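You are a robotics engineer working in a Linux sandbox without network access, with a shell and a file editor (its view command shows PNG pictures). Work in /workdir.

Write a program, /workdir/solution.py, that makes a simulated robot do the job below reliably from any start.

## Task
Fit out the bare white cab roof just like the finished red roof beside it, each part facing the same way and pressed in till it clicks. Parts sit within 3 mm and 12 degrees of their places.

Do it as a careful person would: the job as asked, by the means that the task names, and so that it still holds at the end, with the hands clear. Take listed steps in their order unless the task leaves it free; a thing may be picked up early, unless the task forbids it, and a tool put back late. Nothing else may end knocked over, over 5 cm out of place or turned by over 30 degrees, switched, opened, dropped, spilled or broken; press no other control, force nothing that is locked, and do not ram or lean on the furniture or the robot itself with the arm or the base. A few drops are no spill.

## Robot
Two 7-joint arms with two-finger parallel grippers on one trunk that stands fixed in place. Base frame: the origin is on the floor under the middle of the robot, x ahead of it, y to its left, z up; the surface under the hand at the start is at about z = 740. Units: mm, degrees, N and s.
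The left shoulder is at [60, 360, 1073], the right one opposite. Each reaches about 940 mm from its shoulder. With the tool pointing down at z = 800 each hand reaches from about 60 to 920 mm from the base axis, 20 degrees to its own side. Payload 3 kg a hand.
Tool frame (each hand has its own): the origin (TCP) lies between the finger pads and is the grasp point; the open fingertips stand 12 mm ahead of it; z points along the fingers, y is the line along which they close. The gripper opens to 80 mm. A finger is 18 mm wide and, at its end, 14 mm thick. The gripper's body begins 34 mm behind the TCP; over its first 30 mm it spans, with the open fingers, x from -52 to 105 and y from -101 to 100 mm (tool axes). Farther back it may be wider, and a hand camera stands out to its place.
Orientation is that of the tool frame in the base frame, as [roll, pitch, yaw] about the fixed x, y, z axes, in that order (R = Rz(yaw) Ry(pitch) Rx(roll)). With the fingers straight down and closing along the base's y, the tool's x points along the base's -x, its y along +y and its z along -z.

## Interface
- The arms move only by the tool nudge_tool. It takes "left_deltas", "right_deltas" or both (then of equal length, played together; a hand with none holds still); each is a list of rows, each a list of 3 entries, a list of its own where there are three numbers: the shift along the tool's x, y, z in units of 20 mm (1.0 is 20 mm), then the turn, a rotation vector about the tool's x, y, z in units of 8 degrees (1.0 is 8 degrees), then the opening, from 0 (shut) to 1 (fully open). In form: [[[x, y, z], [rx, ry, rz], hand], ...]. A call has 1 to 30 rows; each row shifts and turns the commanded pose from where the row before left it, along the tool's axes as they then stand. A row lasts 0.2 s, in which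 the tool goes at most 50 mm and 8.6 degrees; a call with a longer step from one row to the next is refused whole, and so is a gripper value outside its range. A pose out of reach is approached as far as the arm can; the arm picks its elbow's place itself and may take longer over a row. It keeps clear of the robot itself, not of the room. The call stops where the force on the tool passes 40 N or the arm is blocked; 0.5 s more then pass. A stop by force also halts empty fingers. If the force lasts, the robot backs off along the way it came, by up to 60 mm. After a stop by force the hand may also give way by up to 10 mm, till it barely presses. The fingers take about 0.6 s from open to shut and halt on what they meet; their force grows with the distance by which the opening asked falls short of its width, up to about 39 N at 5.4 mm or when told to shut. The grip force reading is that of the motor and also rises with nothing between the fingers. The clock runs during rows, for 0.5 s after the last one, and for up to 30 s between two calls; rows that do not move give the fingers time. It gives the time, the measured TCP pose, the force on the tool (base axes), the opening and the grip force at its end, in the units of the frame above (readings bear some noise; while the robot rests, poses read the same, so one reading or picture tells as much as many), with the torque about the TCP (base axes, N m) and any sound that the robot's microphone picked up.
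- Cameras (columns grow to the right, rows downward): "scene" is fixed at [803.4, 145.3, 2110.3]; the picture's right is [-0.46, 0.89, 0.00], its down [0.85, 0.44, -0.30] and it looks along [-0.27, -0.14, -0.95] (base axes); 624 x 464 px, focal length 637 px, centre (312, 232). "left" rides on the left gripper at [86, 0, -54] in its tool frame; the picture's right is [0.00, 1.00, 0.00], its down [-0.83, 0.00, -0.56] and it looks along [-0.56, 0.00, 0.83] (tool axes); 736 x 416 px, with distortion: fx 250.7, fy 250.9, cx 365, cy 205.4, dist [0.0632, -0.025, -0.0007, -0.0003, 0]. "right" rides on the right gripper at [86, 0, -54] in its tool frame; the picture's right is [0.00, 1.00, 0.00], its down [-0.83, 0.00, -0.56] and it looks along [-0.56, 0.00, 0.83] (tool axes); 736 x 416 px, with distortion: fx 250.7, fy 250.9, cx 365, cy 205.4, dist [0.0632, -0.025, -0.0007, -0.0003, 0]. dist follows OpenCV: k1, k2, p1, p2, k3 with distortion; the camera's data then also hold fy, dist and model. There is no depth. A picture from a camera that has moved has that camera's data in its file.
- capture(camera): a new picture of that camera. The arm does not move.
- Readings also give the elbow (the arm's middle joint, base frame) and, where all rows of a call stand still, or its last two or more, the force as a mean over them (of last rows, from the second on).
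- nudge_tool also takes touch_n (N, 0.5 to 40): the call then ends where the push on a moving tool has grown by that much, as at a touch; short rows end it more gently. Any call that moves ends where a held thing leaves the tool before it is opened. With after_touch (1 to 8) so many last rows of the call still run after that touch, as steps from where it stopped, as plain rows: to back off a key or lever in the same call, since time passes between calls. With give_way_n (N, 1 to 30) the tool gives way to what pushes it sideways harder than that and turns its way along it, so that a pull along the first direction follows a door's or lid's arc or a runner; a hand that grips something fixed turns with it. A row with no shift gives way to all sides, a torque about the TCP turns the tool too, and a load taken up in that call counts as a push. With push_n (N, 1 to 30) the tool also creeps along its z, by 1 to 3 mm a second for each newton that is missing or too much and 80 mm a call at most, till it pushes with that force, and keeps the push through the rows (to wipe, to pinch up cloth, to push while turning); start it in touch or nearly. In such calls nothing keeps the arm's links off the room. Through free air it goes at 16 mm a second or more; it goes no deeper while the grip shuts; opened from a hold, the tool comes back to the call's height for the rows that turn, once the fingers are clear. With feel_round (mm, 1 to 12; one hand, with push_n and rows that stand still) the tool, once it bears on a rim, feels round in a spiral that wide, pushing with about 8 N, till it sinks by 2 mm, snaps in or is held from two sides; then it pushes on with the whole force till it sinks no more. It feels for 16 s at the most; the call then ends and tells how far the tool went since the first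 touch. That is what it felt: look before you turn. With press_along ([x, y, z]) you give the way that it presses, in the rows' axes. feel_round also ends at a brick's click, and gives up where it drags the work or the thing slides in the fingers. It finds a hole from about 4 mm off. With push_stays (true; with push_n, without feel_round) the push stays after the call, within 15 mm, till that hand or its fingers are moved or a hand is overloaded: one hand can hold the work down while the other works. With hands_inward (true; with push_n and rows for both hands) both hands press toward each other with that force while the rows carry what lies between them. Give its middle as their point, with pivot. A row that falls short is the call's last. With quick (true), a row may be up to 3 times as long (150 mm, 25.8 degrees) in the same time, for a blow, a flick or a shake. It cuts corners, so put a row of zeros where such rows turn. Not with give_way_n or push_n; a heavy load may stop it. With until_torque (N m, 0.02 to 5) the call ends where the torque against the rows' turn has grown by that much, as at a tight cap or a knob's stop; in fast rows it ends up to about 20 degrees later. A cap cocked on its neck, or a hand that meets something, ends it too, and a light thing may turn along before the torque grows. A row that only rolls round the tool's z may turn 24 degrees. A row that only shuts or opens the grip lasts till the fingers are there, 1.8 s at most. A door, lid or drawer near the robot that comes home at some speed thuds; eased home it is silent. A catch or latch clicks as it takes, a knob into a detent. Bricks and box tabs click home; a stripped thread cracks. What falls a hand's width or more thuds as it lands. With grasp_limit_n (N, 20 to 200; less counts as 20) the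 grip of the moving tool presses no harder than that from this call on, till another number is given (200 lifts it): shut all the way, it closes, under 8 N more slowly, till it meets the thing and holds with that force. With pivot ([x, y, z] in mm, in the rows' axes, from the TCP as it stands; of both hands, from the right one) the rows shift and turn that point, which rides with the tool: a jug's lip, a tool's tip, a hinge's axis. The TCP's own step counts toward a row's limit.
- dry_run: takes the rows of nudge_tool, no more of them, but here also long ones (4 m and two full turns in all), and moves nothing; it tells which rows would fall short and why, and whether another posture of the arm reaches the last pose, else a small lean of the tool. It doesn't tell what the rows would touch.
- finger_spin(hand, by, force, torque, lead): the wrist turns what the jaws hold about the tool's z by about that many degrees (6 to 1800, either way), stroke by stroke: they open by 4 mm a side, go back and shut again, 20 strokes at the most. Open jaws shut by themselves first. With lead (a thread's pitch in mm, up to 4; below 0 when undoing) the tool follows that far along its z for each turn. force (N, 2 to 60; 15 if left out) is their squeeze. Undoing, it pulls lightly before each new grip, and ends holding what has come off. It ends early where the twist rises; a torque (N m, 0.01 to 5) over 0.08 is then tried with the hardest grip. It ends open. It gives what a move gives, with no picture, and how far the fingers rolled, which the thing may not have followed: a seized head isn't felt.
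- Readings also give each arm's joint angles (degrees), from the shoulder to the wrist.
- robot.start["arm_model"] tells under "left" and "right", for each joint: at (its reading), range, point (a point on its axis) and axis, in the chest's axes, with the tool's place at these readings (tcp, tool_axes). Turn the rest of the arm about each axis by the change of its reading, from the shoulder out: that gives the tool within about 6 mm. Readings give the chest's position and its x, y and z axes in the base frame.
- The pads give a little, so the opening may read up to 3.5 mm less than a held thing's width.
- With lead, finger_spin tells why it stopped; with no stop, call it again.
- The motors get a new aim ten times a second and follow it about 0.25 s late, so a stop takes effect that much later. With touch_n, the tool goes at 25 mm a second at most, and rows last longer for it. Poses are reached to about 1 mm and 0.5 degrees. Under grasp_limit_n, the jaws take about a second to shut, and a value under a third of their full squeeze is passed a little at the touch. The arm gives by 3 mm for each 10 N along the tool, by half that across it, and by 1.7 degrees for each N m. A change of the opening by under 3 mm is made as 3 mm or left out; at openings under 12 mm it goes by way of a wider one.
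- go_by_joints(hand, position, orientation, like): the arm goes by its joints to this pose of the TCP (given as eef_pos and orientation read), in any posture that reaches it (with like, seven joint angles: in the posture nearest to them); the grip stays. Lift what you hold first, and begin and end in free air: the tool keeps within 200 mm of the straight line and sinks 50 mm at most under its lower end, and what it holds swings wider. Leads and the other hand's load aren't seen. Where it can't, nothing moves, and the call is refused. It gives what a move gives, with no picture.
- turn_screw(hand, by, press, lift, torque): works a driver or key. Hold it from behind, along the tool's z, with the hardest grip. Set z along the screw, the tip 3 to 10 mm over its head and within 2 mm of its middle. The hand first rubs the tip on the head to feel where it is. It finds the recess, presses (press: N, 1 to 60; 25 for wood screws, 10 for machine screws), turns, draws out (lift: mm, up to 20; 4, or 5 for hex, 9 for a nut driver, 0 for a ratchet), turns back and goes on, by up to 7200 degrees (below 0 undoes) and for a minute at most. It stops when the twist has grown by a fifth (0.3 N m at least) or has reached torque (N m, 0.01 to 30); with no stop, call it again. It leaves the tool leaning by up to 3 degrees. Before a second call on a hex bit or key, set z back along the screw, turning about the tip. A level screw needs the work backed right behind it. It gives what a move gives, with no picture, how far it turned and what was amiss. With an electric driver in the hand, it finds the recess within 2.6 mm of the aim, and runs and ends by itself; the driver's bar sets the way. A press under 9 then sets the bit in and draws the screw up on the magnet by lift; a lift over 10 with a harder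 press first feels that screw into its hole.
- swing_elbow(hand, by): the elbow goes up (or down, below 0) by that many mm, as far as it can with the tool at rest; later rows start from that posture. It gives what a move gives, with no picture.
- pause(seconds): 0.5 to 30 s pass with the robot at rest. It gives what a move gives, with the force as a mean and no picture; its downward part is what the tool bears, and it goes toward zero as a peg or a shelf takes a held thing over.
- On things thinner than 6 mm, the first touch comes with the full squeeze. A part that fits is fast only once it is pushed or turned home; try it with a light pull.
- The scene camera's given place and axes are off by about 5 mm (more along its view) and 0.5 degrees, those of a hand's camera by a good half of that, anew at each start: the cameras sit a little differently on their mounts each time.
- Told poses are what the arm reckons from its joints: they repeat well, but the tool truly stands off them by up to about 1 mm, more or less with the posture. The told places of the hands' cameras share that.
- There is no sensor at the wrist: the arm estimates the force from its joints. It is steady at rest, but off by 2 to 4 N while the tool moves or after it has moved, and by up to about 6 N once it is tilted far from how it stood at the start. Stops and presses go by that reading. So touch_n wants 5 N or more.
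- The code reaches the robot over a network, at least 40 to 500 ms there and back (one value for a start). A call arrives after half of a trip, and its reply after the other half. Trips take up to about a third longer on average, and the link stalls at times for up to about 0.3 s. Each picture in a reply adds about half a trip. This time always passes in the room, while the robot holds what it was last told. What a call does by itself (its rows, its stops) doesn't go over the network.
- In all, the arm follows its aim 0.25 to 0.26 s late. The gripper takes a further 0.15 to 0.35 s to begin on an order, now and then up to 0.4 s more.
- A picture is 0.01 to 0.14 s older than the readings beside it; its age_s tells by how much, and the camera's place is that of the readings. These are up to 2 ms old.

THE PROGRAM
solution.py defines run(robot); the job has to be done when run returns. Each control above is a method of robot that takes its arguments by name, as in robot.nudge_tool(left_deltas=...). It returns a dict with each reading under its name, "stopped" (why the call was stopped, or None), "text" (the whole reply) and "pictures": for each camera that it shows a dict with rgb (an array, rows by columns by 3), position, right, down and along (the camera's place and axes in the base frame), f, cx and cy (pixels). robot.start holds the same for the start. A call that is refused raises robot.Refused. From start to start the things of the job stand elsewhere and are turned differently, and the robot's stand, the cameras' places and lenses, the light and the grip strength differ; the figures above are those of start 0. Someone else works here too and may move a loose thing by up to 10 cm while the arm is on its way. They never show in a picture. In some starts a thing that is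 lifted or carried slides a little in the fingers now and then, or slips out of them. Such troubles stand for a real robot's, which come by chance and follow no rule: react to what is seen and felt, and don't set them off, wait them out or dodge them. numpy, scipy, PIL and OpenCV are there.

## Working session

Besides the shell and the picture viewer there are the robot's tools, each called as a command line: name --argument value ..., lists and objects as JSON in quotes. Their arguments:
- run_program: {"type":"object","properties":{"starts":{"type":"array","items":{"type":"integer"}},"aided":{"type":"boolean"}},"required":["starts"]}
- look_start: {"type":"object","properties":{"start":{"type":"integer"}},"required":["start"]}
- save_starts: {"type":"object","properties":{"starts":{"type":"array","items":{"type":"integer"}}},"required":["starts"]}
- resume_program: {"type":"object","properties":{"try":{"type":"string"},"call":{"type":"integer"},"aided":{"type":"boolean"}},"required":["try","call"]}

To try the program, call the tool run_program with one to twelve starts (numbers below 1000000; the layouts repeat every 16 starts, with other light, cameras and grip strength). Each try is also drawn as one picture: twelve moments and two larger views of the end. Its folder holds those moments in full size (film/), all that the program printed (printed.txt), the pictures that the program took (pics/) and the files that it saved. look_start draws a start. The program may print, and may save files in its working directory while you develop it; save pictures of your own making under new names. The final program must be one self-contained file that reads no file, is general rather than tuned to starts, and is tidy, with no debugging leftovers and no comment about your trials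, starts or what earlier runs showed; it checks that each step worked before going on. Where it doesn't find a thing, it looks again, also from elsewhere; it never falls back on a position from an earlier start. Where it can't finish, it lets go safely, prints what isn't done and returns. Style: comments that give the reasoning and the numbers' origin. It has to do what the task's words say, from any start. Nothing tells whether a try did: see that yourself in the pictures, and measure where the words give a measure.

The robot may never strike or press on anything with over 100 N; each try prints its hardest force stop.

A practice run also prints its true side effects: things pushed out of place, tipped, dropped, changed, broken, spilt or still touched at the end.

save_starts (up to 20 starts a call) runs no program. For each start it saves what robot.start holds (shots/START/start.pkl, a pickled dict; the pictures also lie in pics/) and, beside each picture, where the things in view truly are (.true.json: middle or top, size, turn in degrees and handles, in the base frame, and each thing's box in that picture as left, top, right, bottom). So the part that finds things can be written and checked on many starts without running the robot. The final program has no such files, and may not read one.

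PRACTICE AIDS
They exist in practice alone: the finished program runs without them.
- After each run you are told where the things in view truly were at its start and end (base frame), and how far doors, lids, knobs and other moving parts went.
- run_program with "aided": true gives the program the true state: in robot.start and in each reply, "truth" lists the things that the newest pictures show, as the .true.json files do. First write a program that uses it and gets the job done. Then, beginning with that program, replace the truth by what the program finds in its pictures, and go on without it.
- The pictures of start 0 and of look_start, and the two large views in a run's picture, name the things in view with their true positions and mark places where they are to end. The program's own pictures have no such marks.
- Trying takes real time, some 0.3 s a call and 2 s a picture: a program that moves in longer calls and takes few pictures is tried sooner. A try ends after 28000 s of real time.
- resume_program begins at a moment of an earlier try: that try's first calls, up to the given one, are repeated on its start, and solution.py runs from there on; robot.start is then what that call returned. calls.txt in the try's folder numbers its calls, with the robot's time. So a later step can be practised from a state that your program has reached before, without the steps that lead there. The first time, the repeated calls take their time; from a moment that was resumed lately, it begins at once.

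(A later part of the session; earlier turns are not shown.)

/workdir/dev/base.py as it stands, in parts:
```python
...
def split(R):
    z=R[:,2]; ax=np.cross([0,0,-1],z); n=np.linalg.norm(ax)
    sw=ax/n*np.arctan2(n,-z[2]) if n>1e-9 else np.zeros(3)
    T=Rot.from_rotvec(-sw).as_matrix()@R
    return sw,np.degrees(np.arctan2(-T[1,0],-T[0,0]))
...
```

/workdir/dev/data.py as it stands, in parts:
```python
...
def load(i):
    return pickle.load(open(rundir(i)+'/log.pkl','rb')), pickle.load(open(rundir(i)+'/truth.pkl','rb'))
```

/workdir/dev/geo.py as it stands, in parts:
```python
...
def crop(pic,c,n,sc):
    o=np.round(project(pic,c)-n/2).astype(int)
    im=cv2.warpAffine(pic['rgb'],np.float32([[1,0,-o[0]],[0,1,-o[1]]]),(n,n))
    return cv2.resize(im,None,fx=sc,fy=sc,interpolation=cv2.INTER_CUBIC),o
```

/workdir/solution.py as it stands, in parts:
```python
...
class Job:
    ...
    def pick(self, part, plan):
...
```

run_program --starts '[106,110,101,104]'

```text
start 106: the program ran to its end; ended at 1268 s after 611 calls; force stops 0; side effects: none; picture: runs/018_start106/film.png
truly, at the start (base frame, mm): bare cab roof middle [548.0, 90.0, 760.0], turned -90.0 degrees; spot lamp middle [440.0, 232.0, 746.0], turned 84.0 degrees; spot lamp middle [440.0, 10.0, 746.0], turned 120.0 degrees; spot lamp middle [645.0, 207.0, 746.0], turned -171.0 degrees; spot lamp middle [401.0, -63.0, 746.0], turned 132.0 degrees; long air horn middle [558.0, -165.0, 747.0], turned -108.0 degrees; short air horn middle [443.0, -168.0, 747.0], turned -49.0 degrees; beacon middle [650.0, 270.0, 748.0], turned 132.0 degrees; beacon middle [624.0, 274.0, 748.0], turned 171.0 degrees; roof cooler middle [597.0, -238.0, 751.0], turned 164.0 degrees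; aerial middle [568.0, -111.0, 793.0], turned -92.0 degrees; lamp block middle [545.0, 258.0, 749.0], turned -90.0 degrees; horn block middle [529.0, -81.0, 749.0], turned -92.0 degrees; finished cab roof middle [541.0, 423.0, 799.0], turned -85.0 degrees; loading ramp middle [720.0, 377.0, 746.0], turned -90.0 degrees; spare floor panel middle [745.0, 150.0, 744.0], turned -90.0 degrees
truly, at the end (base frame, mm): bare cab roof middle [545.0, 88.0, 760.0], turned -90.0 degrees; spot lamp middle [512.0, 37.0, 787.0], turned -90.0 degrees; spot lamp middle [511.0, 105.0, 787.0], turned -90.0 degrees; spot lamp middle [512.0, 71.0, 787.0], turned -89.0 degrees; spot lamp middle [511.0, 139.0, 787.0], turned -89.0 degrees; long air horn middle [561.0, 139.0, 785.0], turned -90.0 degrees; short air horn middle [570.0, 37.0, 785.0], turned -90.0 degrees; beacon middle [617.0, 157.0, 787.0], turned 61.0 degrees; beacon middle [617.0, 21.0, 787.0], turned 15.0 degrees; roof cooler middle [567.0, 88.0, 784.0], turned -90.0 degrees; aerial middle [617.0, 72.0, 815.0], turned -14.0 degrees; finished cab roof middle [541.0, 423.0, 799.0], turned -85.0 degrees; lamp block middle [545.0, 258.0, 749.0], turned -90.0 degrees; spare wheel middle [720.0, -545.0, 751.0], turned -90.0 degrees; loading ramp middle [720.0, 377.0, 746.0], turned -90.0 degrees; near cab door middle [425.0, -845.0, 899.0], turned to 0.0 degrees (shut 0.0, open 80.0)
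truly, parts that move: near cab door turns from 0 (shut) to 80 (open) degrees: 0 at the start, 0 to 0 on the way, 0 at the end
the fingers did not close on the beacon as they should
the aerial did not click in
All parts have clicked in.

start 110: the program ran to its end; ended at 1006 s after 497 calls; force stops 0; side effects: none; picture: runs/018_start110/film.png
truly, at the start (base frame, mm): bare cab roof middle [560.0, 49.0, 760.0], turned -92.0 degrees; spot lamp middle [452.0, 190.0, 746.0], turned 162.0 degrees; spot lamp middle [438.0, 134.0, 746.0], turned 137.0 degrees; spot lamp middle [438.0, 295.0, 746.0], turned -29.0 degrees; spot lamp middle [496.0, 262.0, 746.0], turned -117.0 degrees; long air horn middle [626.0, -93.0, 747.0], turned 93.0 degrees; short air horn middle [484.0, -227.0, 747.0], turned -77.0 degrees; beacon middle [634.0, 194.0, 748.0], turned 129.0 degrees; beacon middle [408.0, 188.0, 748.0], turned 172.0 degrees; roof cooler middle [475.0, -278.0, 751.0], turned 140.0 degrees; aerial middle [611.0, -189.0, 793.0], turned -92.0 degrees; lamp block middle [545.0, 208.0, 749.0], turned -90.0 degrees; horn block middle [571.0, -159.0, 749.0], turned -92.0 degrees; finished cab roof middle [565.0, 385.0, 799.0], turned -84.0 degrees; loading ramp middle [720.0, 327.0, 746.0], turned -90.0 degrees; spare floor panel middle [745.0, 100.0, 744.0], turned -90.0 degrees
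truly, at the end (base frame, mm): bare cab roof middle [560.0, 47.0, 760.0], turned -93.0 degrees; spot lamp middle [523.0, -2.0, 787.0], turned -93.0 degrees; spot lamp middle [525.0, 32.0, 787.0], turned -93.0 degrees; spot lamp middle [527.0, 66.0, 787.0], turned -93.0 degrees; spot lamp middle [529.0, 100.0, 787.0], turned -93.0 degrees; long air horn middle [579.0, 97.0, 785.0], turned -93.0 degrees; short air horn middle [581.0, -6.0, 785.0], turned -93.0 degrees; beacon middle [627.0, -25.0, 787.0], turned 102.0 degrees; beacon middle [635.0, 111.0, 787.0], turned -167.0 degrees; roof cooler middle [581.0, 45.0, 784.0], turned 87.0 degrees; aerial middle [630.0, 26.0, 815.0], turned -53.0 degrees; finished cab roof middle [565.0, 385.0, 799.0], turned -84.0 degrees; lamp block middle [545.0, 208.0, 749.0], turned -90.0 degrees; spare wheel middle [720.0, -595.0, 751.0], turned -90.0 degrees; model skip middle [730.0, -345.0, 763.0], turned 0.0 degrees; loading ramp middle [720.0, 327.0, 746.0], turned -90.0 degrees
All parts have clicked in.

start 101: the program ran to its end; ended at 1407 s after 596 calls; force stops 0; side effects: none; picture: runs/018_start101/film.png
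truly, at the start (base frame, mm): bare cab roof middle [521.0, 80.0, 760.0], turned 88.0 degrees; spot lamp middle [379.0, 203.0, 746.0], turned 58.0 degrees; spot lamp middle [606.0, 344.0, 746.0], turned -44.0 degrees; spot lamp middle [591.0, 295.0, 746.0], turned 136.0 degrees; spot lamp middle [407.0, 262.0, 746.0], turned -104.0 degrees; long air horn middle [593.0, -183.0, 747.0], turned 78.0 degrees; short air horn middle [472.0, -188.0, 747.0], turned 142.0 degrees; beacon middle [528.0, 322.0, 748.0], turned -180.0 degrees; beacon middle [358.0, 281.0, 748.0], turned 174.0 degrees; roof cooler middle [398.0, -115.0, 751.0], turned -178.0 degrees; aerial middle [545.0, -100.0, 793.0], turned -88.0 degrees; horn block middle [504.0, -73.0, 749.0], turned -88.0 degrees; finished cab roof middle [492.0, 425.0, 799.0], turned -90.0 degrees; lamp block middle [495.0, 258.0, 749.0], turned -90.0 degrees; stray screw middle [630.0, 55.0, 742.0], turned -35.0 degrees; stray screw middle [614.0, 243.0, 742.0], turned -111.0 degrees
truly, at the end (base frame, mm): bare cab roof middle [519.0, 80.0, 760.0], turned 88.0 degrees; spot lamp middle [552.0, 28.0, 787.0], turned 88.0 degrees; spot lamp middle [553.0, 62.0, 787.0], turned 88.0 degrees; spot lamp middle [554.0, 96.0, 787.0], turned 89.0 degrees; spot lamp middle [555.0, 130.0, 787.0], turned 88.0 degrees; long air horn middle [502.0, 29.0, 785.0], turned 88.0 degrees; short air horn middle [497.0, 131.0, 785.0], turned 88.0 degrees; beacon middle [450.0, 150.0, 787.0], turned -16.0 degrees; beacon middle [446.0, 14.0, 787.0], turned -20.0 degrees; roof cooler middle [498.0, 80.0, 784.0], turned -92.0 degrees; aerial middle [448.0, 99.0, 815.0], turned -104.0 degrees; finished cab roof middle [492.0, 425.0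, 799.0], turned -90.0 degrees; lamp block middle [495.0, 258.0, 749.0], turned -90.0 degrees; spare wheel middle [670.0, -545.0, 751.0], turned -90.0 degrees; loading ramp middle [670.0, 377.0, 746.0], turned -90.0 degrees; model skip middle [680.0, -295.0, 763.0], turned 0.0 degrees
All parts have clicked in.

start 104: the program ran to its end; ended at 1149 s after 584 calls; force stops 0; side effects: none; picture: runs/018_start104/film.png
truly, at the start (base frame, mm): bare cab roof middle [448.0, 90.0, 760.0], turned -90.0 degrees; spot lamp middle [542.0, 221.0, 746.0], turned 125.0 degrees; spot lamp middle [331.0, -29.0, 746.0], turned 8.0 degrees; spot lamp middle [494.0, 202.0, 746.0], turned 79.0 degrees; spot lamp middle [558.0, -6.0, 746.0], turned 21.0 degrees; long air horn middle [504.0, -168.0, 747.0], turned -111.0 degrees; short air horn middle [462.0, -24.0, 747.0], turned -157.0 degrees; beacon middle [416.0, 329.0, 748.0], turned 85.0 degrees; roof cooler middle [434.0, -195.0, 751.0], turned -126.0 degrees; aerial middle [485.0, -115.0, 793.0], turned -90.0 degrees; model skip middle [630.0, -295.0, 763.0], turned 0.0 degrees; cup of nuts middle [755.0, -285.0, 770.0], turned -90.0 degrees; finished cab roof middle [455.0, 428.0, 799.0], turned -88.0 degrees; loading ramp middle [620.0, 377.0, 746.0], turned -90.0 degrees; stray screw middle [582.0, -357.0, 742.0], turned -106.0 degrees; yellow duster middle [723.0, -144.0, 740.0], its own corners [[623.0, -40.0, 741.0], [617.0, -238.0, 741.0], [816.0, -244.0, 742.0], [822.0, -47.0, 741.0]], 100% lying open
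truly, at the end (base frame, mm): bare cab roof middle [447.0, 89.0, 760.0], turned -90.0 degrees; spot lamp middle [413.0, 139.0, 787.0], turned -90.0 degrees; spot lamp middle [413.0, 105.0, 787.0], turned -89.0 degrees; spot lamp middle [413.0, 71.0, 787.0], turned -90.0 degrees; spot lamp middle [413.0, 37.0, 787.0], turned -90.0 degrees; long air horn middle [463.0, 140.0, 785.0], turned -89.0 degrees; short air horn middle [471.0, 38.0, 785.0], turned -91.0 degrees; beacon middle [518.0, 157.0, 787.0], turned 45.0 degrees; beacon middle [519.0, 21.0, 787.0], turned -165.0 degrees; roof cooler middle [469.0, 89.0, 784.0], turned -90.0 degrees; aerial middle [519.0, 72.0, 815.0], turned -96.0 degrees; finished cab roof middle [455.0, 428.0, 799.0], turned -88.0 degrees; spare wheel middle [620.0, -545.0, 751.0], turned -90.0 degrees; loading ramp middle [620.0, 377.0, 746.0], turned -90.0 degrees; lamp block middle [446.0, 260.0, 749.0], turned -90.0 degrees; model timber middle [685.0, -438.0, 747.0], turned -85.0 degrees
the cooler is not where it seemed to be
All parts have clicked in.
```

```bash
cd /workdir; ls runs/018_start106 runs/018_start106/film; ls runs/018_start106/pics | wc -l; md5sum solution.py
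```

```text
runs/018_start106:
calls.txt
film
film.png
pics
printed.txt
solution.py

runs/018_start106/film:
00_0s.png
01_35s.png
02_71s.png
03_135s.png
04_190s.png
05_288s.png
06_417s.png
07_575s.png
08_796s.png
09_930s.png
10_1089s.png
11_1268s.png
226
38686f955a2d9f805d5338fad799fb2d  solution.py
```

View /workdir/runs/018_start106/film.png

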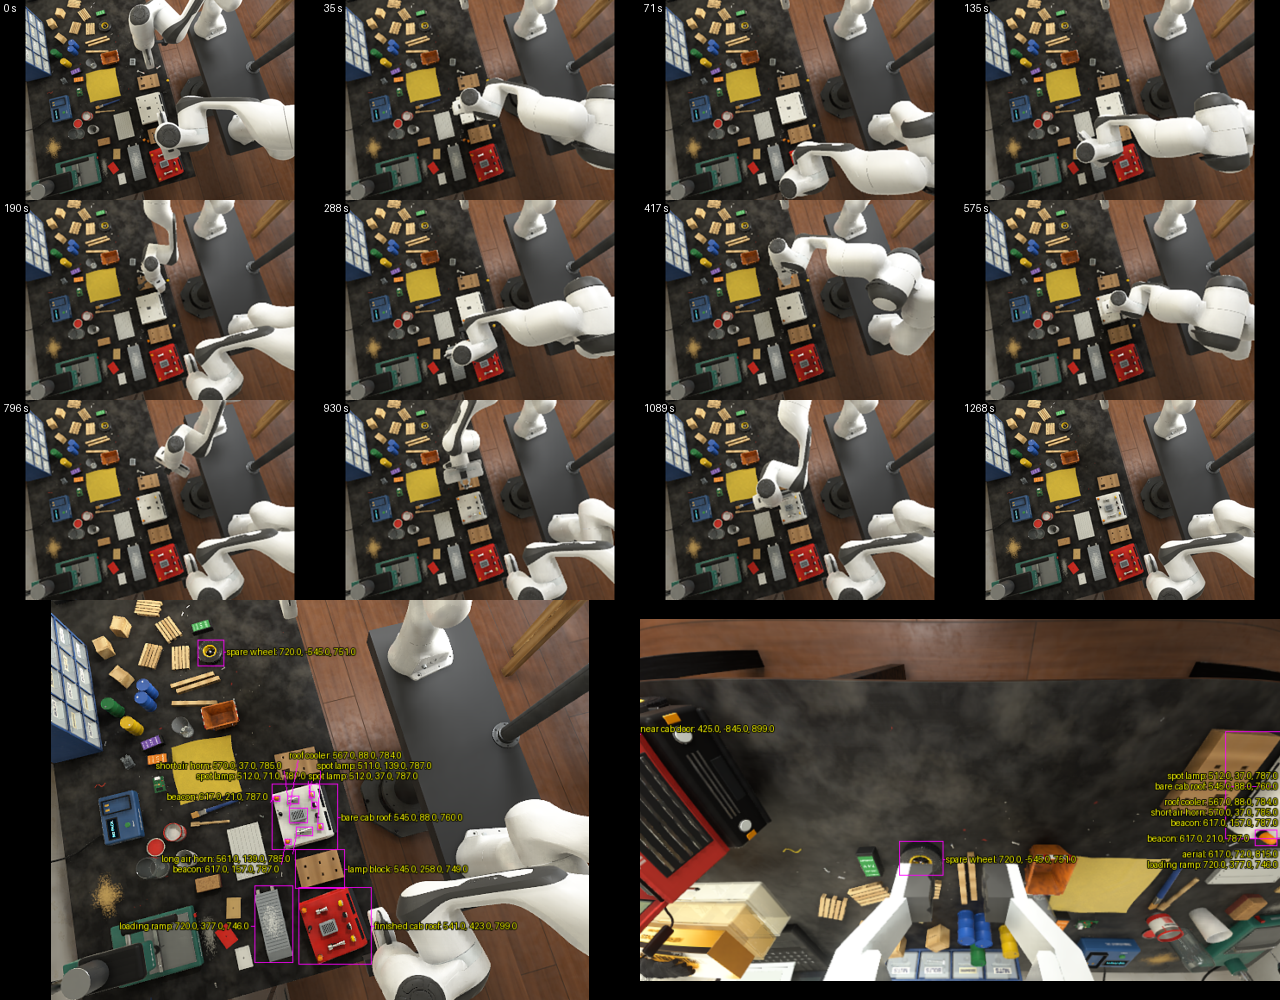

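```bash
cd /workdir && ls runs/018_start106/pics | sed -n '1,4p;42,56p' | tr '\n' ' '; echo; ls runs/018_start106/pics | tail -6; cat runs/018_start106/pics/$(ls runs/018_start106/pics | grep json | tail -1); echo; head -5 runs/018_start106/calls.txt | cut -c1-250; cat runs/018_start106/printed.txt
```

```text
000_left.json 000_left.png 000_right.json 000_right.png 041_left.png 046_right.json 046_right.png 050_right.json 050_right.png 055_right.json 055_right.png 060_right.json 060_right.png 066_left.json 066_left.png 068_left.json 068_left.png 074_left.json 074_left.png 
652_left.json
652_left.png
661_left.json
661_left.png
663_left.json
663_left.png
{"position": [544.9, 139.9, 969.9], "right": [1.0, -0.0009, 0.0016], "down": [-0.0013, -0.9434, 0.3314], "along": [0.0012, -0.3314, -0.9435], "f": 250.7, "cx": 365.0, "cy": 205.4, "fy": 250.9, "dist": [0.0632, -0.025, -0.0007, -0.0003, 0], "model": "radial", "age_s": 0.043}
1 1.6 s nudge_tool
2 1.6 s capture
3 1.8 s capture
4 5.4 s nudge_tool
5 5.5 s capture
the fingers did not close on the beacon as they should
the aerial did not click in
All parts have clicked in.
```

```bash
cd /workdir && cat > dev/ends.py <<'EOF'
# red roof (first close view) beside white roof (last two views) for each run folder
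import sys,glob,cv2,numpy as np
rows=[]
for d in sys.argv[1:]:
    fs=[f for f in sorted(glob.glob('/workdir/runs/%s/pics/*.png'%d),key=lambda f:int(f.split('/')[-1].split('_')[0])) if not f.split('/')[-1].startswith('000')]
    ims=[cv2.imread(f) for f in (fs[22],fs[-2],fs[-1])]
    ims=[cv2.resize(i[50:310,215:515],None,fx=1.4,fy=1.4,interpolation=cv2.INTER_CUBIC) for i in ims]
    cv2.putText(ims[0],d,(4,18),0,0.6,(0,255,0),2)
    rows.append(np.hstack(ims))
cv2.imwrite('/workdir/v/a.png',np.vstack(rows))
EOF
python3 dev/ends.py 018_start106 018_start110 018_start101 018_start104
```

```text
(no output)
```

View /workdir/v/a.png

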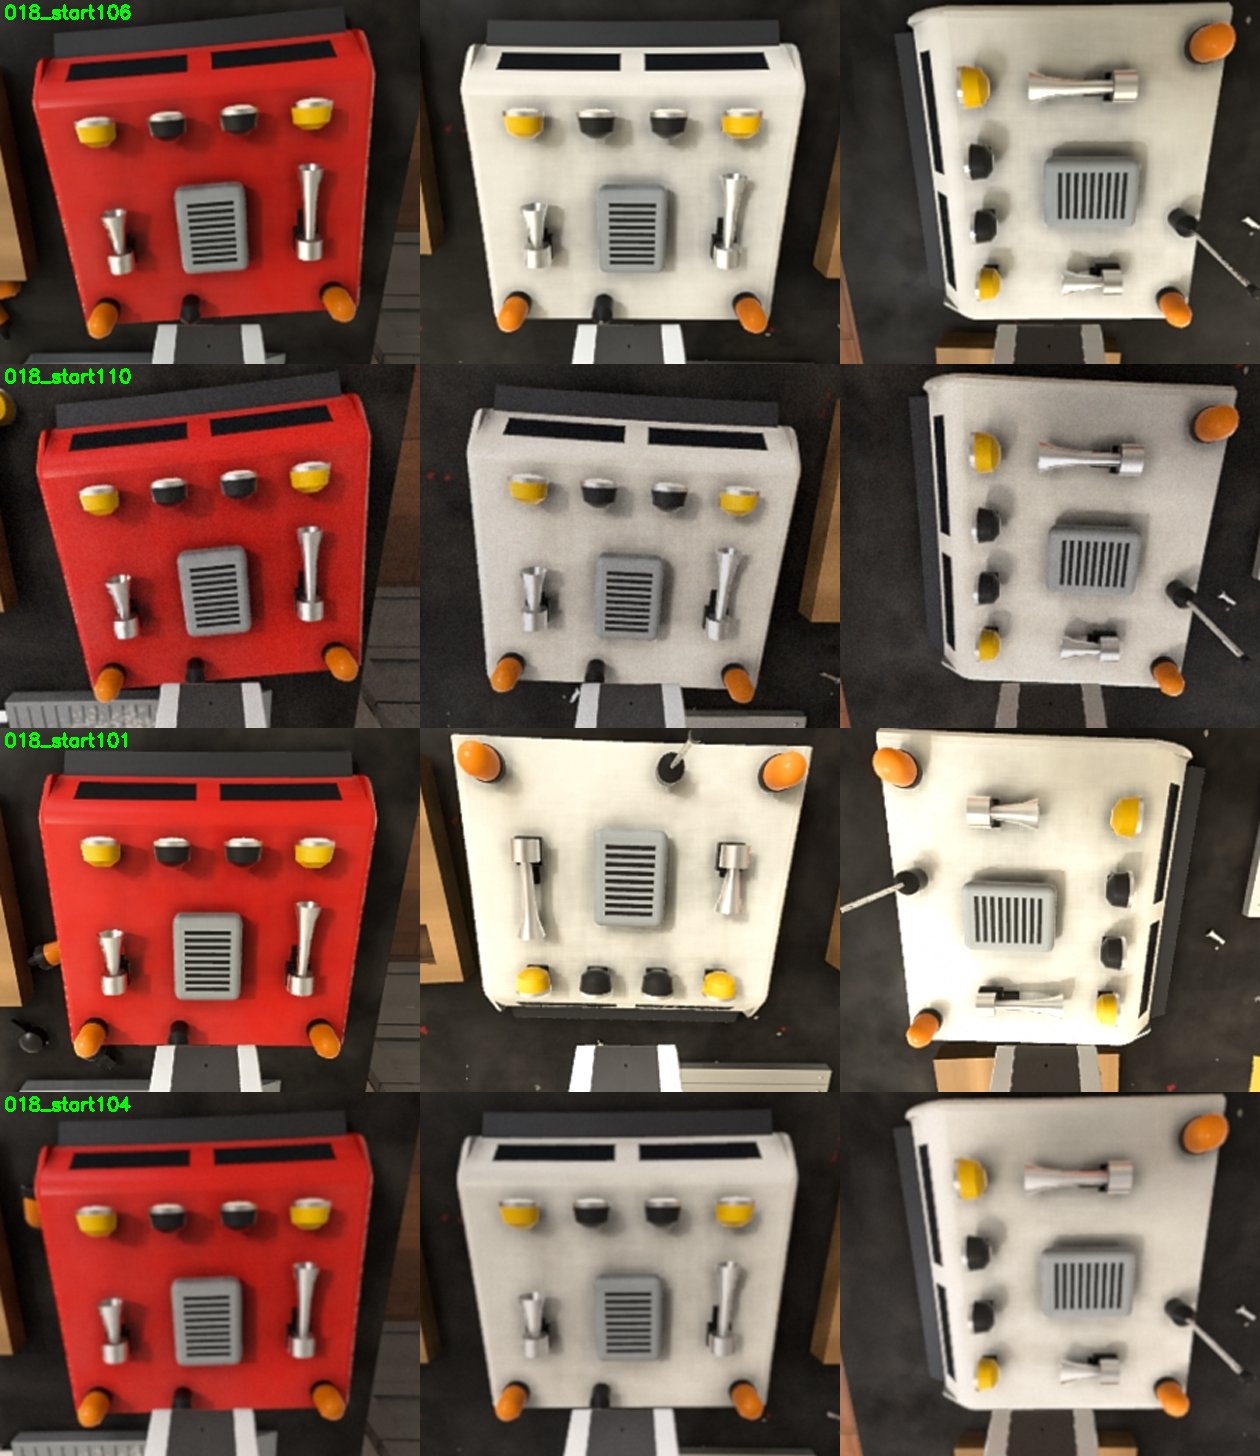

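```bash
cd /workdir && python3 - <<'EOF'
import glob,json
fs=sorted(glob.glob('runs/018_start106/pics/*.json'),key=lambda f:int(f.split('/')[-1].split('_')[0]))
print(' | '.join('%s %s'%(f.split('/')[-1][:-5],[round(x) for x in json.load(open(f))['position']]) for f in fs[26:]))
EOF
awk '{printf "%s:%s%s ", $1,$2,($4=="capture"?"c":"")}' runs/018_start106/calls.txt | cut -c3800-7000; cat dev/wrap.py
```

```text
068_left [539, 475, 970] | 074_left [693, 295, 875] | 079_left [624, 314, 874] | 083_left [605, 244, 874] | 104_right [436, -79, 893] | 108_right [486, -130, 892] | 113_right [537, -80, 892] | 134_left [557, 220, 964] | 148_left [648, 320, 874] | 152_left [623, 224, 874] | 170_right [435, -80, 893] | 175_right [486, -131, 892] | 179_right [537, -80, 892] | 190_left [433, 178, 979] | 191_right [434, -213, 979] | 193_left [435, 310, 980] | 194_right [434, -84, 981] | 196_left [434, 439, 980] | 197_right [434, 47, 981] | 199_left [575, 438, 981] | 200_right [575, 46, 980] | 202_left [574, 309, 980] | 203_right [574, -82, 980] | 206_left [574, 179, 980] | 207_right [574, -213, 980] | 212_left [556, -107, 893] | 216_left [505, -54, 893] | 220_left [454, -107, 892] | 237_left [631, 285, 893] | 241_left [560, 304, 892] | 245_left [542, 235, 892] | 266_right [617, -67, 965] | 275_right [388, 9, 874] | 280_right [439, -42, 874] | 284_right [490, 9, 875] | 305_left [510, 192, 961] | 317_left [696, 208, 875] | 321_left [618, 252, 874] | 325_left [600, 182, 873] | 341_left [630, 285, 892] | 345_left [561, 304, 892] | 350_left [542, 235, 892] | 368_right [511, -16, 962] | 381_left [482, 259, 875] | 385_left [414, 277, 874] | 390_left [394, 206, 874] | 408_right [511, -49, 962] | 417_right [349, -64, 874] | 421_right [400, -116, 875] | 425_right [451, -64, 874] | 443_left [509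, 226, 962] | 455_right [532, -122, 875] | 459_right [512, -192, 874] | 463_right [602, -191, 875] | 482_left [492, 141, 965] | 493_right [399, -143, 874] | 497_right [417, -214, 875] | 501_right [486, -195, 874] | 519_left [492, 39, 964] | 531_right [552, -213, 874] | 535_right [570, -283, 874] | 539_right [640, -264, 875] | 548_right [567, 2, 961] | 557_right [522, -86, 892] | 561_right [541, -156, 893] | 565_right [611, -137, 893] | 574_right [617, -16, 993] | 581_right [617, -16, 993] | 589_right [618, -17, 992] | 604_left [434, 179, 980] | 605_right [436, -213, 981] | 607_left [435, 309, 980] | 608_right [434, -82, 980] | 610_left [433, 439, 979] | 611_right [434, 46, 980] | 613_left [575, 438, 980] | 614_right [575, 46, 980] | 616_left [574, 309, 980] | 617_right [575, -82, 980] | 619_left [575, 179, 980] | 620_right [575, -213, 980] | 625_right [529, -83, 894] | 629_right [579, -134, 893] | 633_right [631, -83, 892] | 652_left [616, 158, 992] | 661_left [496, 89, 970] | 663_left [545, 140, 970]
:809.4 392:810.8 393:812.0 394:813.4 395:817.0 396:820.2 397:820.3c 398:822.0 399:823.2 400:824.2 401:825.8 402:828.8 403:830.2 404:831.6 405:834.6 406:837.2 407:838.4 408:838.5c 409:839.8 410:842.8 411:844.0 412:844.1c 413:845.3 414:849.1 415:850.3 416:850.4c 417:852.8 418:856.0 419:857.4 420:860.4 421:861.8 422:864.0 423:866.8 424:869.7 425:870.9 426:874.1 427:875.5 428:876.9 429:878.1 430:879.5 431:883.1 432:885.3 433:887.5 434:887.6c 435:889.3 436:890.5 437:892.2 438:893.6 439:895.8 440:897.2 441:898.2 442:900.8 443:903.1 444:904.3 445:904.4c 446:905.7 447:908.7 448:909.9 449:910.0c 450:911.2 451:914.2 452:915.4 453:915.5c 454:917.6 455:919.6 456:921.0 457:924.0 458:925.2 459:927.4 460:930.2 461:933.1 462:934.3 463:937.5 464:939.1 465:940.5 466:941.7 467:943.1 468:946.7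 469:948.5 470:948.6c 471:950.3 472:951.5 473:953.3 474:954.7 475:957.0 476:958.4 477:959.4 478:962.5 479:964.1 480:966.4 481:967.6 482:967.7c 483:968.9 484:971.9 485:973.1 486:973.2c 487:974.5 488:977.5 489:978.6 490:978.8c 491:980.9 492:985.9 493:987.0 494:990.1 495:992.0 496:994.1 497:998.0 498:998.0c 499:999.7 500:1000.9 501:1002.4 502:1006.1 503:1007.3 504:1008.7 505:1012.9 506:1014.0 507:1014.1c 508:1015.4 509:1018.4 510:1019.6 511:1019.7c 512:1021.0 513:1023.9 514:1025.1 515:1025.2c 516:1027.7 517:1030.1 518:1031.1 519:1034.1 520:1035.5 521:1037.7 522:1040.2 523:1040.4c 524:1042.0 525:1043.2 526:1044.8 527:1062.2 528:1064.2 529:1065.2 530:1065.3c 531:1066.8 532:1068.0 533:1069.8 534:1087.0 535:1088.8 536:1089.8 537:1089.8c 538:1091.3 539:1092.5 540:1093.5 541:1095.4 542:1096.8 543:1115.9 544:1118.5 545:1121.7 546:1123.5 547:1125.3 548:1126.7 549:1127.9 550:1130.7 551:1132.9 552:1133.0c 553:1133.2c 554:1134.8 555:1134.9c 556:1135.0c 557:1136.5 558:1136.6c 559:1136.8c 560:1138.4 561:1138.5c 562:1138.7c 563:1140.3 564:1140.4c 565:1140.5c 566:1142.1 567:1142.2c 568:1142.4c 569:1145.0 570:1177.8 571:1179.1 572:1179.2c 573:1180.4 574:1183.6 575:1184.8 576:1184.9c 577:1186.1 578:1189.1 579:1190.3 580:1190.4c 581:1201.8 582:1207.2 583:1208.3 584:1211.3 585:1212.7 586:1214.7 587:1218.3 588:1223.8 589:1225.0 590:1228.2 591:1229.5 592:1230.9 593:1232.1 594:1233.5 595:1237.1 596:1242.0 597:1245.2 598:1245.3c 599:1247.0 600:1248.2 601:1250.1 602:1251.5 603:1253.7 604:1254.9 605:1255.9 606:1259.1 607:1259.2c 608:1262.5 609:1262.5c 610:1265.8 611:1267.8 


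# ---- dev wrapper
import pickle, time, traceback
np.set_printoptions(precision=2, suppress=True, linewidth=200)
LOG=[]; TRUTH=[]; JOB=[]; NOTES=open('notes.txt','w')
def NOTE(*a):
    s='%5.0f '%JOB[0].arms.reply['t']+' '.join(str(x) for x in a).replace('np.float64','').replace('np.float32','')
    NOTES.write(s+'\n'); NOTES.flush(); LOG.append(('note',s))
def TRUE(kind,near):
    nm={'ye':'spot lamp','bl':'spot lamp','sh':'short','lo':'long','co':'cooler','be':'beacon','ae':'aerial'}[kind.name[:2]]
    c=[t for t in TRUTH if nm in t['name']]
    if not c: return None
    t=min(c,key=lambda t:norm(np.array(t['centre'])-near))
    return t
def TRUEC(kind,near):
    t=TRUE(kind,near); return t and (np.array(t['centre'])-near).round(1)
def PEEK(tag,cam,holder):
    A=JOB[0].arms; LOG.append(('note','peek '+tag)); A.look(cam); kind,held=holder.holds
    LOG.append(('held',tag,holder.name,kind.name,held,A.pose(holder)))
    t=TRUE(kind,apply(A.pose(holder)@held,kind.middle))
    if t: NOTE('   in hand',tag,(apply(inv(A.pose(holder)),t['centre'])-apply(held,kind.middle)).round(1),'tilt',t.get('tilt'),'yaw',t.get('yaw'),'w %.1f'%A.width(holder))
class Spy:
    def __init__(s,r): s.r=r; s.start=r.start; s.Refused=r.Refused; s.drops=0; s.last=0; s.rng=np.random.default_rng(int(abs(r.start["left_eef_pos"][0])*10)+SEED)
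    def capture(s,camera):
        r=s.r.capture(camera=camera); A=JOB[0].arms
        new=r.get('truth',[]); names={t['name'] for t in new}
        if A.reply['t']-s.last>9: TRUTH[:]=[]
        s.last=A.reply['t']; TRUTH[:]=new+[t for t in TRUTH if not any(u['name']==t['name'] and norm(np.array(u['centre'])-t['centre'])<8 for u in new) and not any(h.holds for h in A.hands)]
        h=A.left if camera=='left' else A.right
        pic=dict(r['pictures'][camera]); pic['rgb']=cv2.imencode('.png',np.asarray(pic['rgb']))[1]
        LOG.append(('pic',camera,pic,A.pose(h),A.width(h),h.mount.copy(),r.get('truth'),A.reply['t']))
        return r
    def nudge_tool(s,**k):
        A=JOB[0].arms
        if A.reply['t']>TMAX: raise RuntimeError('dev time limit')
        for h in A.hands:
            key=h.name+'_deltas'
            if h.holds and key in k and len(k)==1 and A.pose(h)[2,3]>845 and s.drops<DROPS and h.holds[0].name not in NODROP and s.rng.random()<DROP_P:
                s.drops+=1; o=min(1,(A.width(h)+12)/80)
                NOTE('INJECT DROP',h.holds[0].name,h.name,A.pose(h)[:3,3].round())
                s.r.nudge_tool(**{key:[[a,b,o] for a,b,_ in k[key]]}); k={key:[[[0,0,0],[0,0,0],0]]*3}
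        r=s.r.nudge_tool(**k)
        for l in r['text'].split('\n'):
            if l.startswith(('heard','stopped')) and 'as much as was asked' not in l and 'sank and bears' not in l or 'out of reach' in l or 'slid' in l or 'slip' in l: NOTES.write('      ## %.0f '%r['t']+l[:200]+'\n')
        return r
    def go_by_joints(s,**k):
        q=JOB[0].arms.reply[k['hand']+'_joint angles']; r=s.r.go_by_joints(**k); NOTE('by joints',np.round(q).tolist(),np.round(r[k['hand']+'_joint angles']).tolist(),r['stopped']); return r
    def __getattr__(s,n): return getattr(s.r,n)
_Job=Job
class Job(_Job):
    def __init__(s,r): JOB.append(s); _Job.__init__(s,r)
_run=run
def run(robot):
    t0=time.process_time()
    try: _run(Spy(robot))
    except Exception: NOTES.write(traceback.format_exc()); print(traceback.format_exc()[-200:])
    finally:
        S=JOB[0].scene; print('fitted',len(S.fitted),'t %.0f cpu %.0f'%(JOB[0].arms.reply['t'],time.process_time()-t0))
        NOTES.close(); pickle.dump(LOG,open('log.pkl','wb'))
```

```bash
cd /workdir && cat > dev/crop.py <<'EOF'
# crop.py run half zoom cols name@x,y,z ... : crops of the program's pictures around a base-frame point
import sys,json,cv2,numpy as np
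run,half,zoom,cols=sys.argv[1],int(sys.argv[2]),float(sys.argv[3]),int(sys.argv[4]); ims=[]
for a in sys.argv[5:]:
    n,p=a.split('@'); p=np.array([float(x) for x in p.split(',')])
    im=cv2.imread('/workdir/runs/%s/pics/%s.png'%(run,n)); c=json.load(open('/workdir/runs/%s/pics/%s.json'%(run,n)))
    d=p-c['position']; x,y,z=[d@c[k] for k in('right','down','along')]; x/=z;y/=z; r=x*x+y*y; k=1+.0632*r-.025*r*r
    u,v=c['cx']+c['f']*x*k,c['cy']+c['fy']*y*k
    im=cv2.warpAffine(im,np.float32([[zoom,0,-(u-half)*zoom],[0,zoom,-(v-half)*zoom]]),(int(2*half*zoom),)*2,flags=cv2.INTER_CUBIC)
    im=(255*(im/255.)**.75).astype(np.uint8); cv2.putText(im,n,(4,16),0,.5,(0,255,0),1); ims.append(im)
while len(ims)%cols: ims.append(0*ims[0])
cv2.imwrite('/workdir/v/a.png',np.vstack([np.hstack(ims[i:i+cols]) for i in range(0,len(ims),cols)]))
EOF
python3 dev/crop.py 018_start106 100 1.6 4 074_left@645,270,748 148_left@624,274,748 152_left@624,274,748 170_right@486,-80,766 175_right@486,-80,766 179_right@486,-80,766 207_right@490,-80,766 212_left@505,-105,766 557_right@568,-111,780 574_right@617,72,790 581_right@617,72,790 589_right@617,72,790 625_right@579,-83,766 629_right@579,-83,766 633_right@579,-83,766 652_left@617,72,790
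```

```text
(no output)
```

View /workdir/v/a.png

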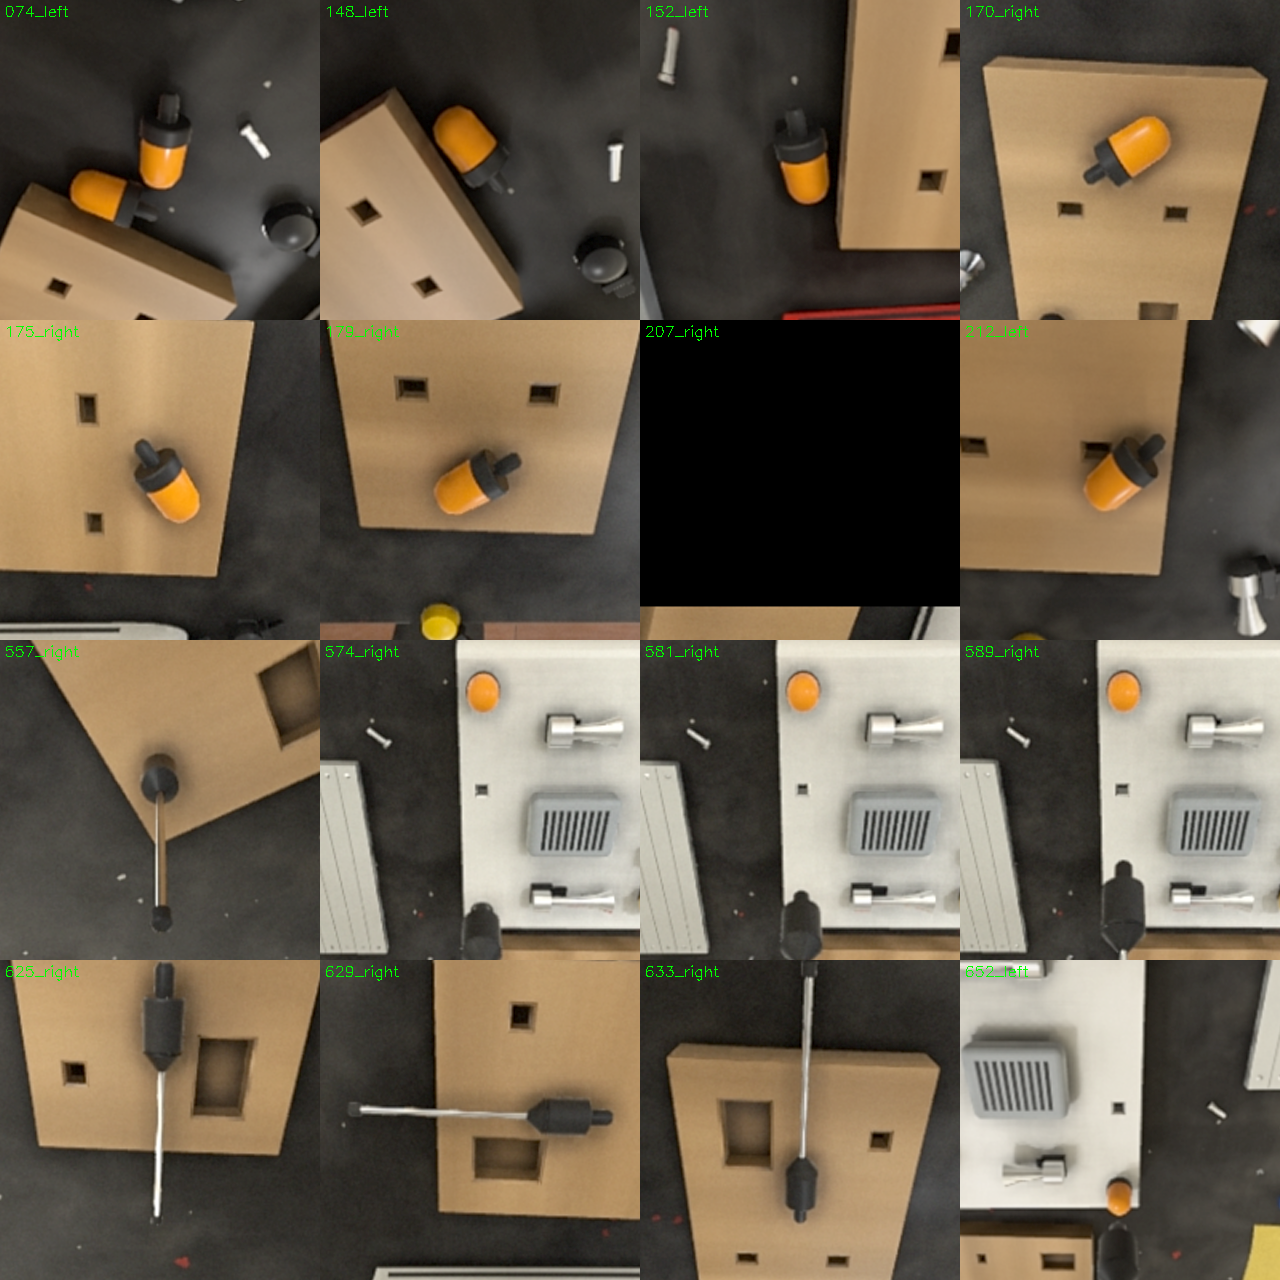

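```bash
cd /workdir && python3 - <<'EOF'
import glob,cv2,numpy as np
ims=[]
for d,ns in (('018_start106',['574_right','581_right','589_right','652_left']),('018_start110',None),('018_start101',None),('018_start104',None)):
    fs=sorted(glob.glob('runs/%s/pics/*.png'%d),key=lambda f:int(f.split('/')[-1].split('_')[0]))
    for f in (['runs/%s/pics/%s.png'%(d,n) for n in ns] if ns else [fs[-3]]):
        im=cv2.resize(cv2.imread(f)[150:400,290:440],None,fx=2,fy=2,interpolation=cv2.INTER_CUBIC)
        im=(255*(im/255.)**.7).astype(np.uint8); cv2.putText(im,d[-3:]+' '+f.split('/')[-1],(4,16),0,.5,(0,255,0),1); ims.append(im)
ims.append(0*ims[0])
cv2.imwrite('v/a.png',np.vstack([np.hstack(ims[:4]),np.hstack(ims[4:])]))
EOF
grep -h -B3 -A3 "press aerial" runs/01[3567]_start*/notes.txt | grep "hover\|press aerial" | cut -c1-150
```

```text
  834    in hand hover [-0.6  0.2 -0.3] tilt 0 yaw -85.0 w 1.3
  838 press aerial [ 0.1 -0.2  1.4] [ 1.1  0.8 -0.1] True  w 1.3
  922    in hand hover [ 0.7  0.1 -0.4] tilt 0 yaw -79.0 w 1.2
  926 press aerial [0.1 0.5 0.2] [ 1.4  1.6 -1.6] True  w 1.2
  851    in hand hover [ 1.5 -0.6  0.6] tilt 0 yaw -58.0 w 1.5
  854 press aerial [0.2 0.1 1.8] [1.5 1.  0.4] True  w 1.5
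  990    in hand hover [-0.7  0.7 -1.2] tilt 0 yaw -81.0 w 1.3
  993 press aerial [0.3 0.4 0.6] [ 0.8  1.4 -0.7] True  w 1.3
 1095    in hand hover [-0.5 -0.4  4.8] tilt 0 yaw -85.0 w 1.3
 1113 press aerial [ 0.2 -0.3  5.5] [-2.8 -2.7  2.6] True  it sank and bears again, or is w 1.5
  954    in hand hover [0.7 0.4 0.7] tilt 0 yaw -89.0 w 1.3
  958 press aerial [0.1 0.7 1.7] [ 0.7  1.7 -1. ] True  w 1.3
 1158    in hand hover [-0.3  0.7 -0.8] tilt 0 yaw -86.0 w 1.2
 1178 press aerial [-0.1 -0.2  5.6] [-2.4 -0.4  0.1] False  w 1.4
 1184    in hand hover [ 0.2  1.1 -1.7] tilt 0 yaw -74.0 w 1.4
 1187 press aerial [ 0.2 -0.3  0.3] [ 1.  -0.8 -1.3] True  w 1.4
 1392    in hand hover [-0.4  0.3  0.8] tilt 0 yaw -40.0 w 1.5
 1396 press aerial [ 0.3 -0.3  2. ] [ 1.4  1.  -1.1] True  w 1.5
 1320    in hand hover [ 0.4 -0.2  0.6] tilt 1 yaw -87.0 w 1.4
 1324 press aerial [ 0.1 -0.6  2.3] [ 0.9 -0.7  0.8] True  w 1.4
  903    in hand hover [-1.   0.2  0.4] tilt 0 yaw -91.0 w 1.3
  906 press aerial [0.5 0.1 0.4] [ 1.1 -0.9 -2.9] True  w 1.4
 1021    in hand hover [-0.9 -0.1 -0.2] tilt 0 yaw -84.0 w 1.3
 1024 press aerial [0.1 0.  0.8] [ 1.3  0.8 -0.7] True  w 1.4
```

View /workdir/v/a.png

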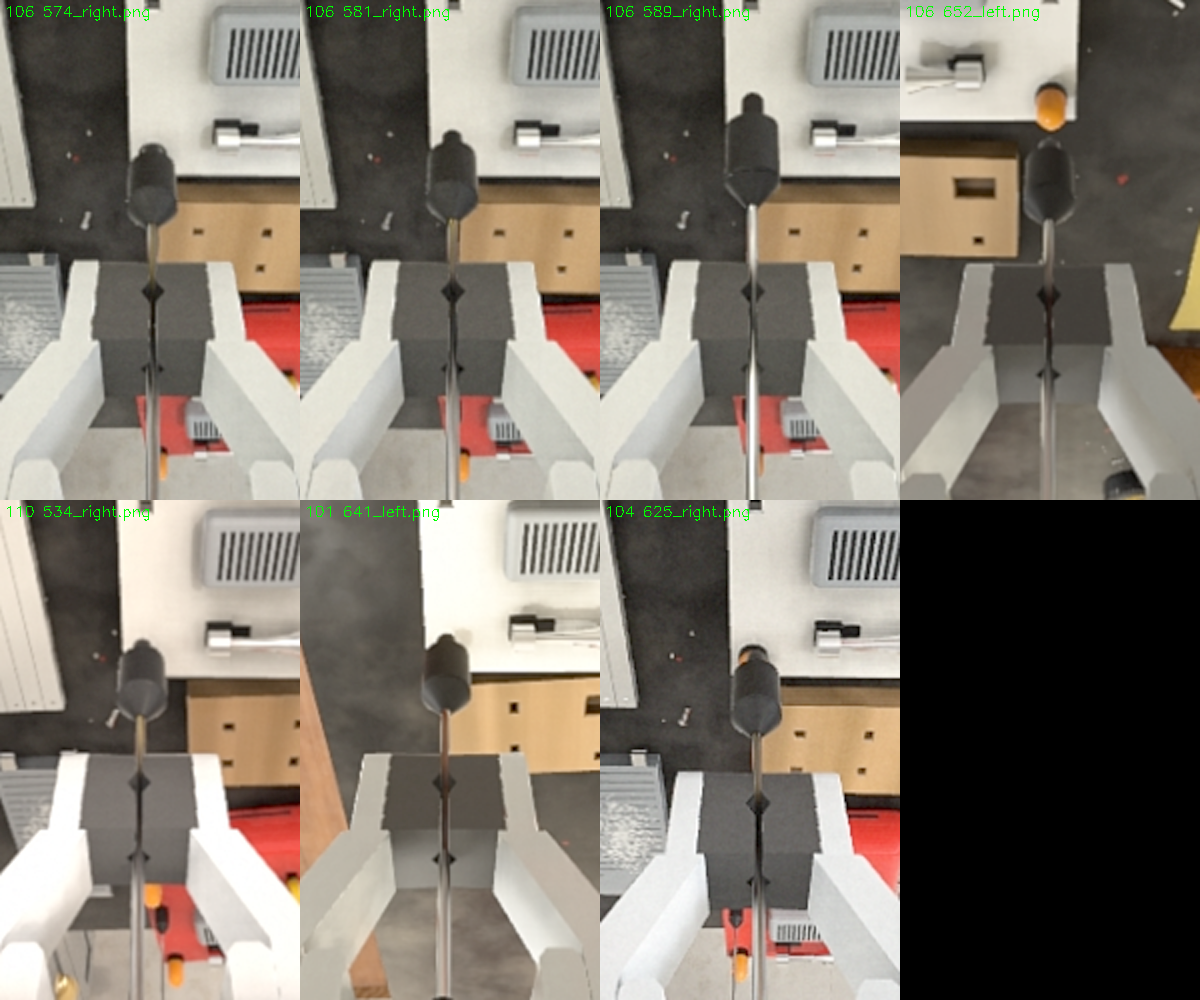

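```bash
cd /workdir && cp solution.py dev/final_018.py
```

```text
(no output)
```

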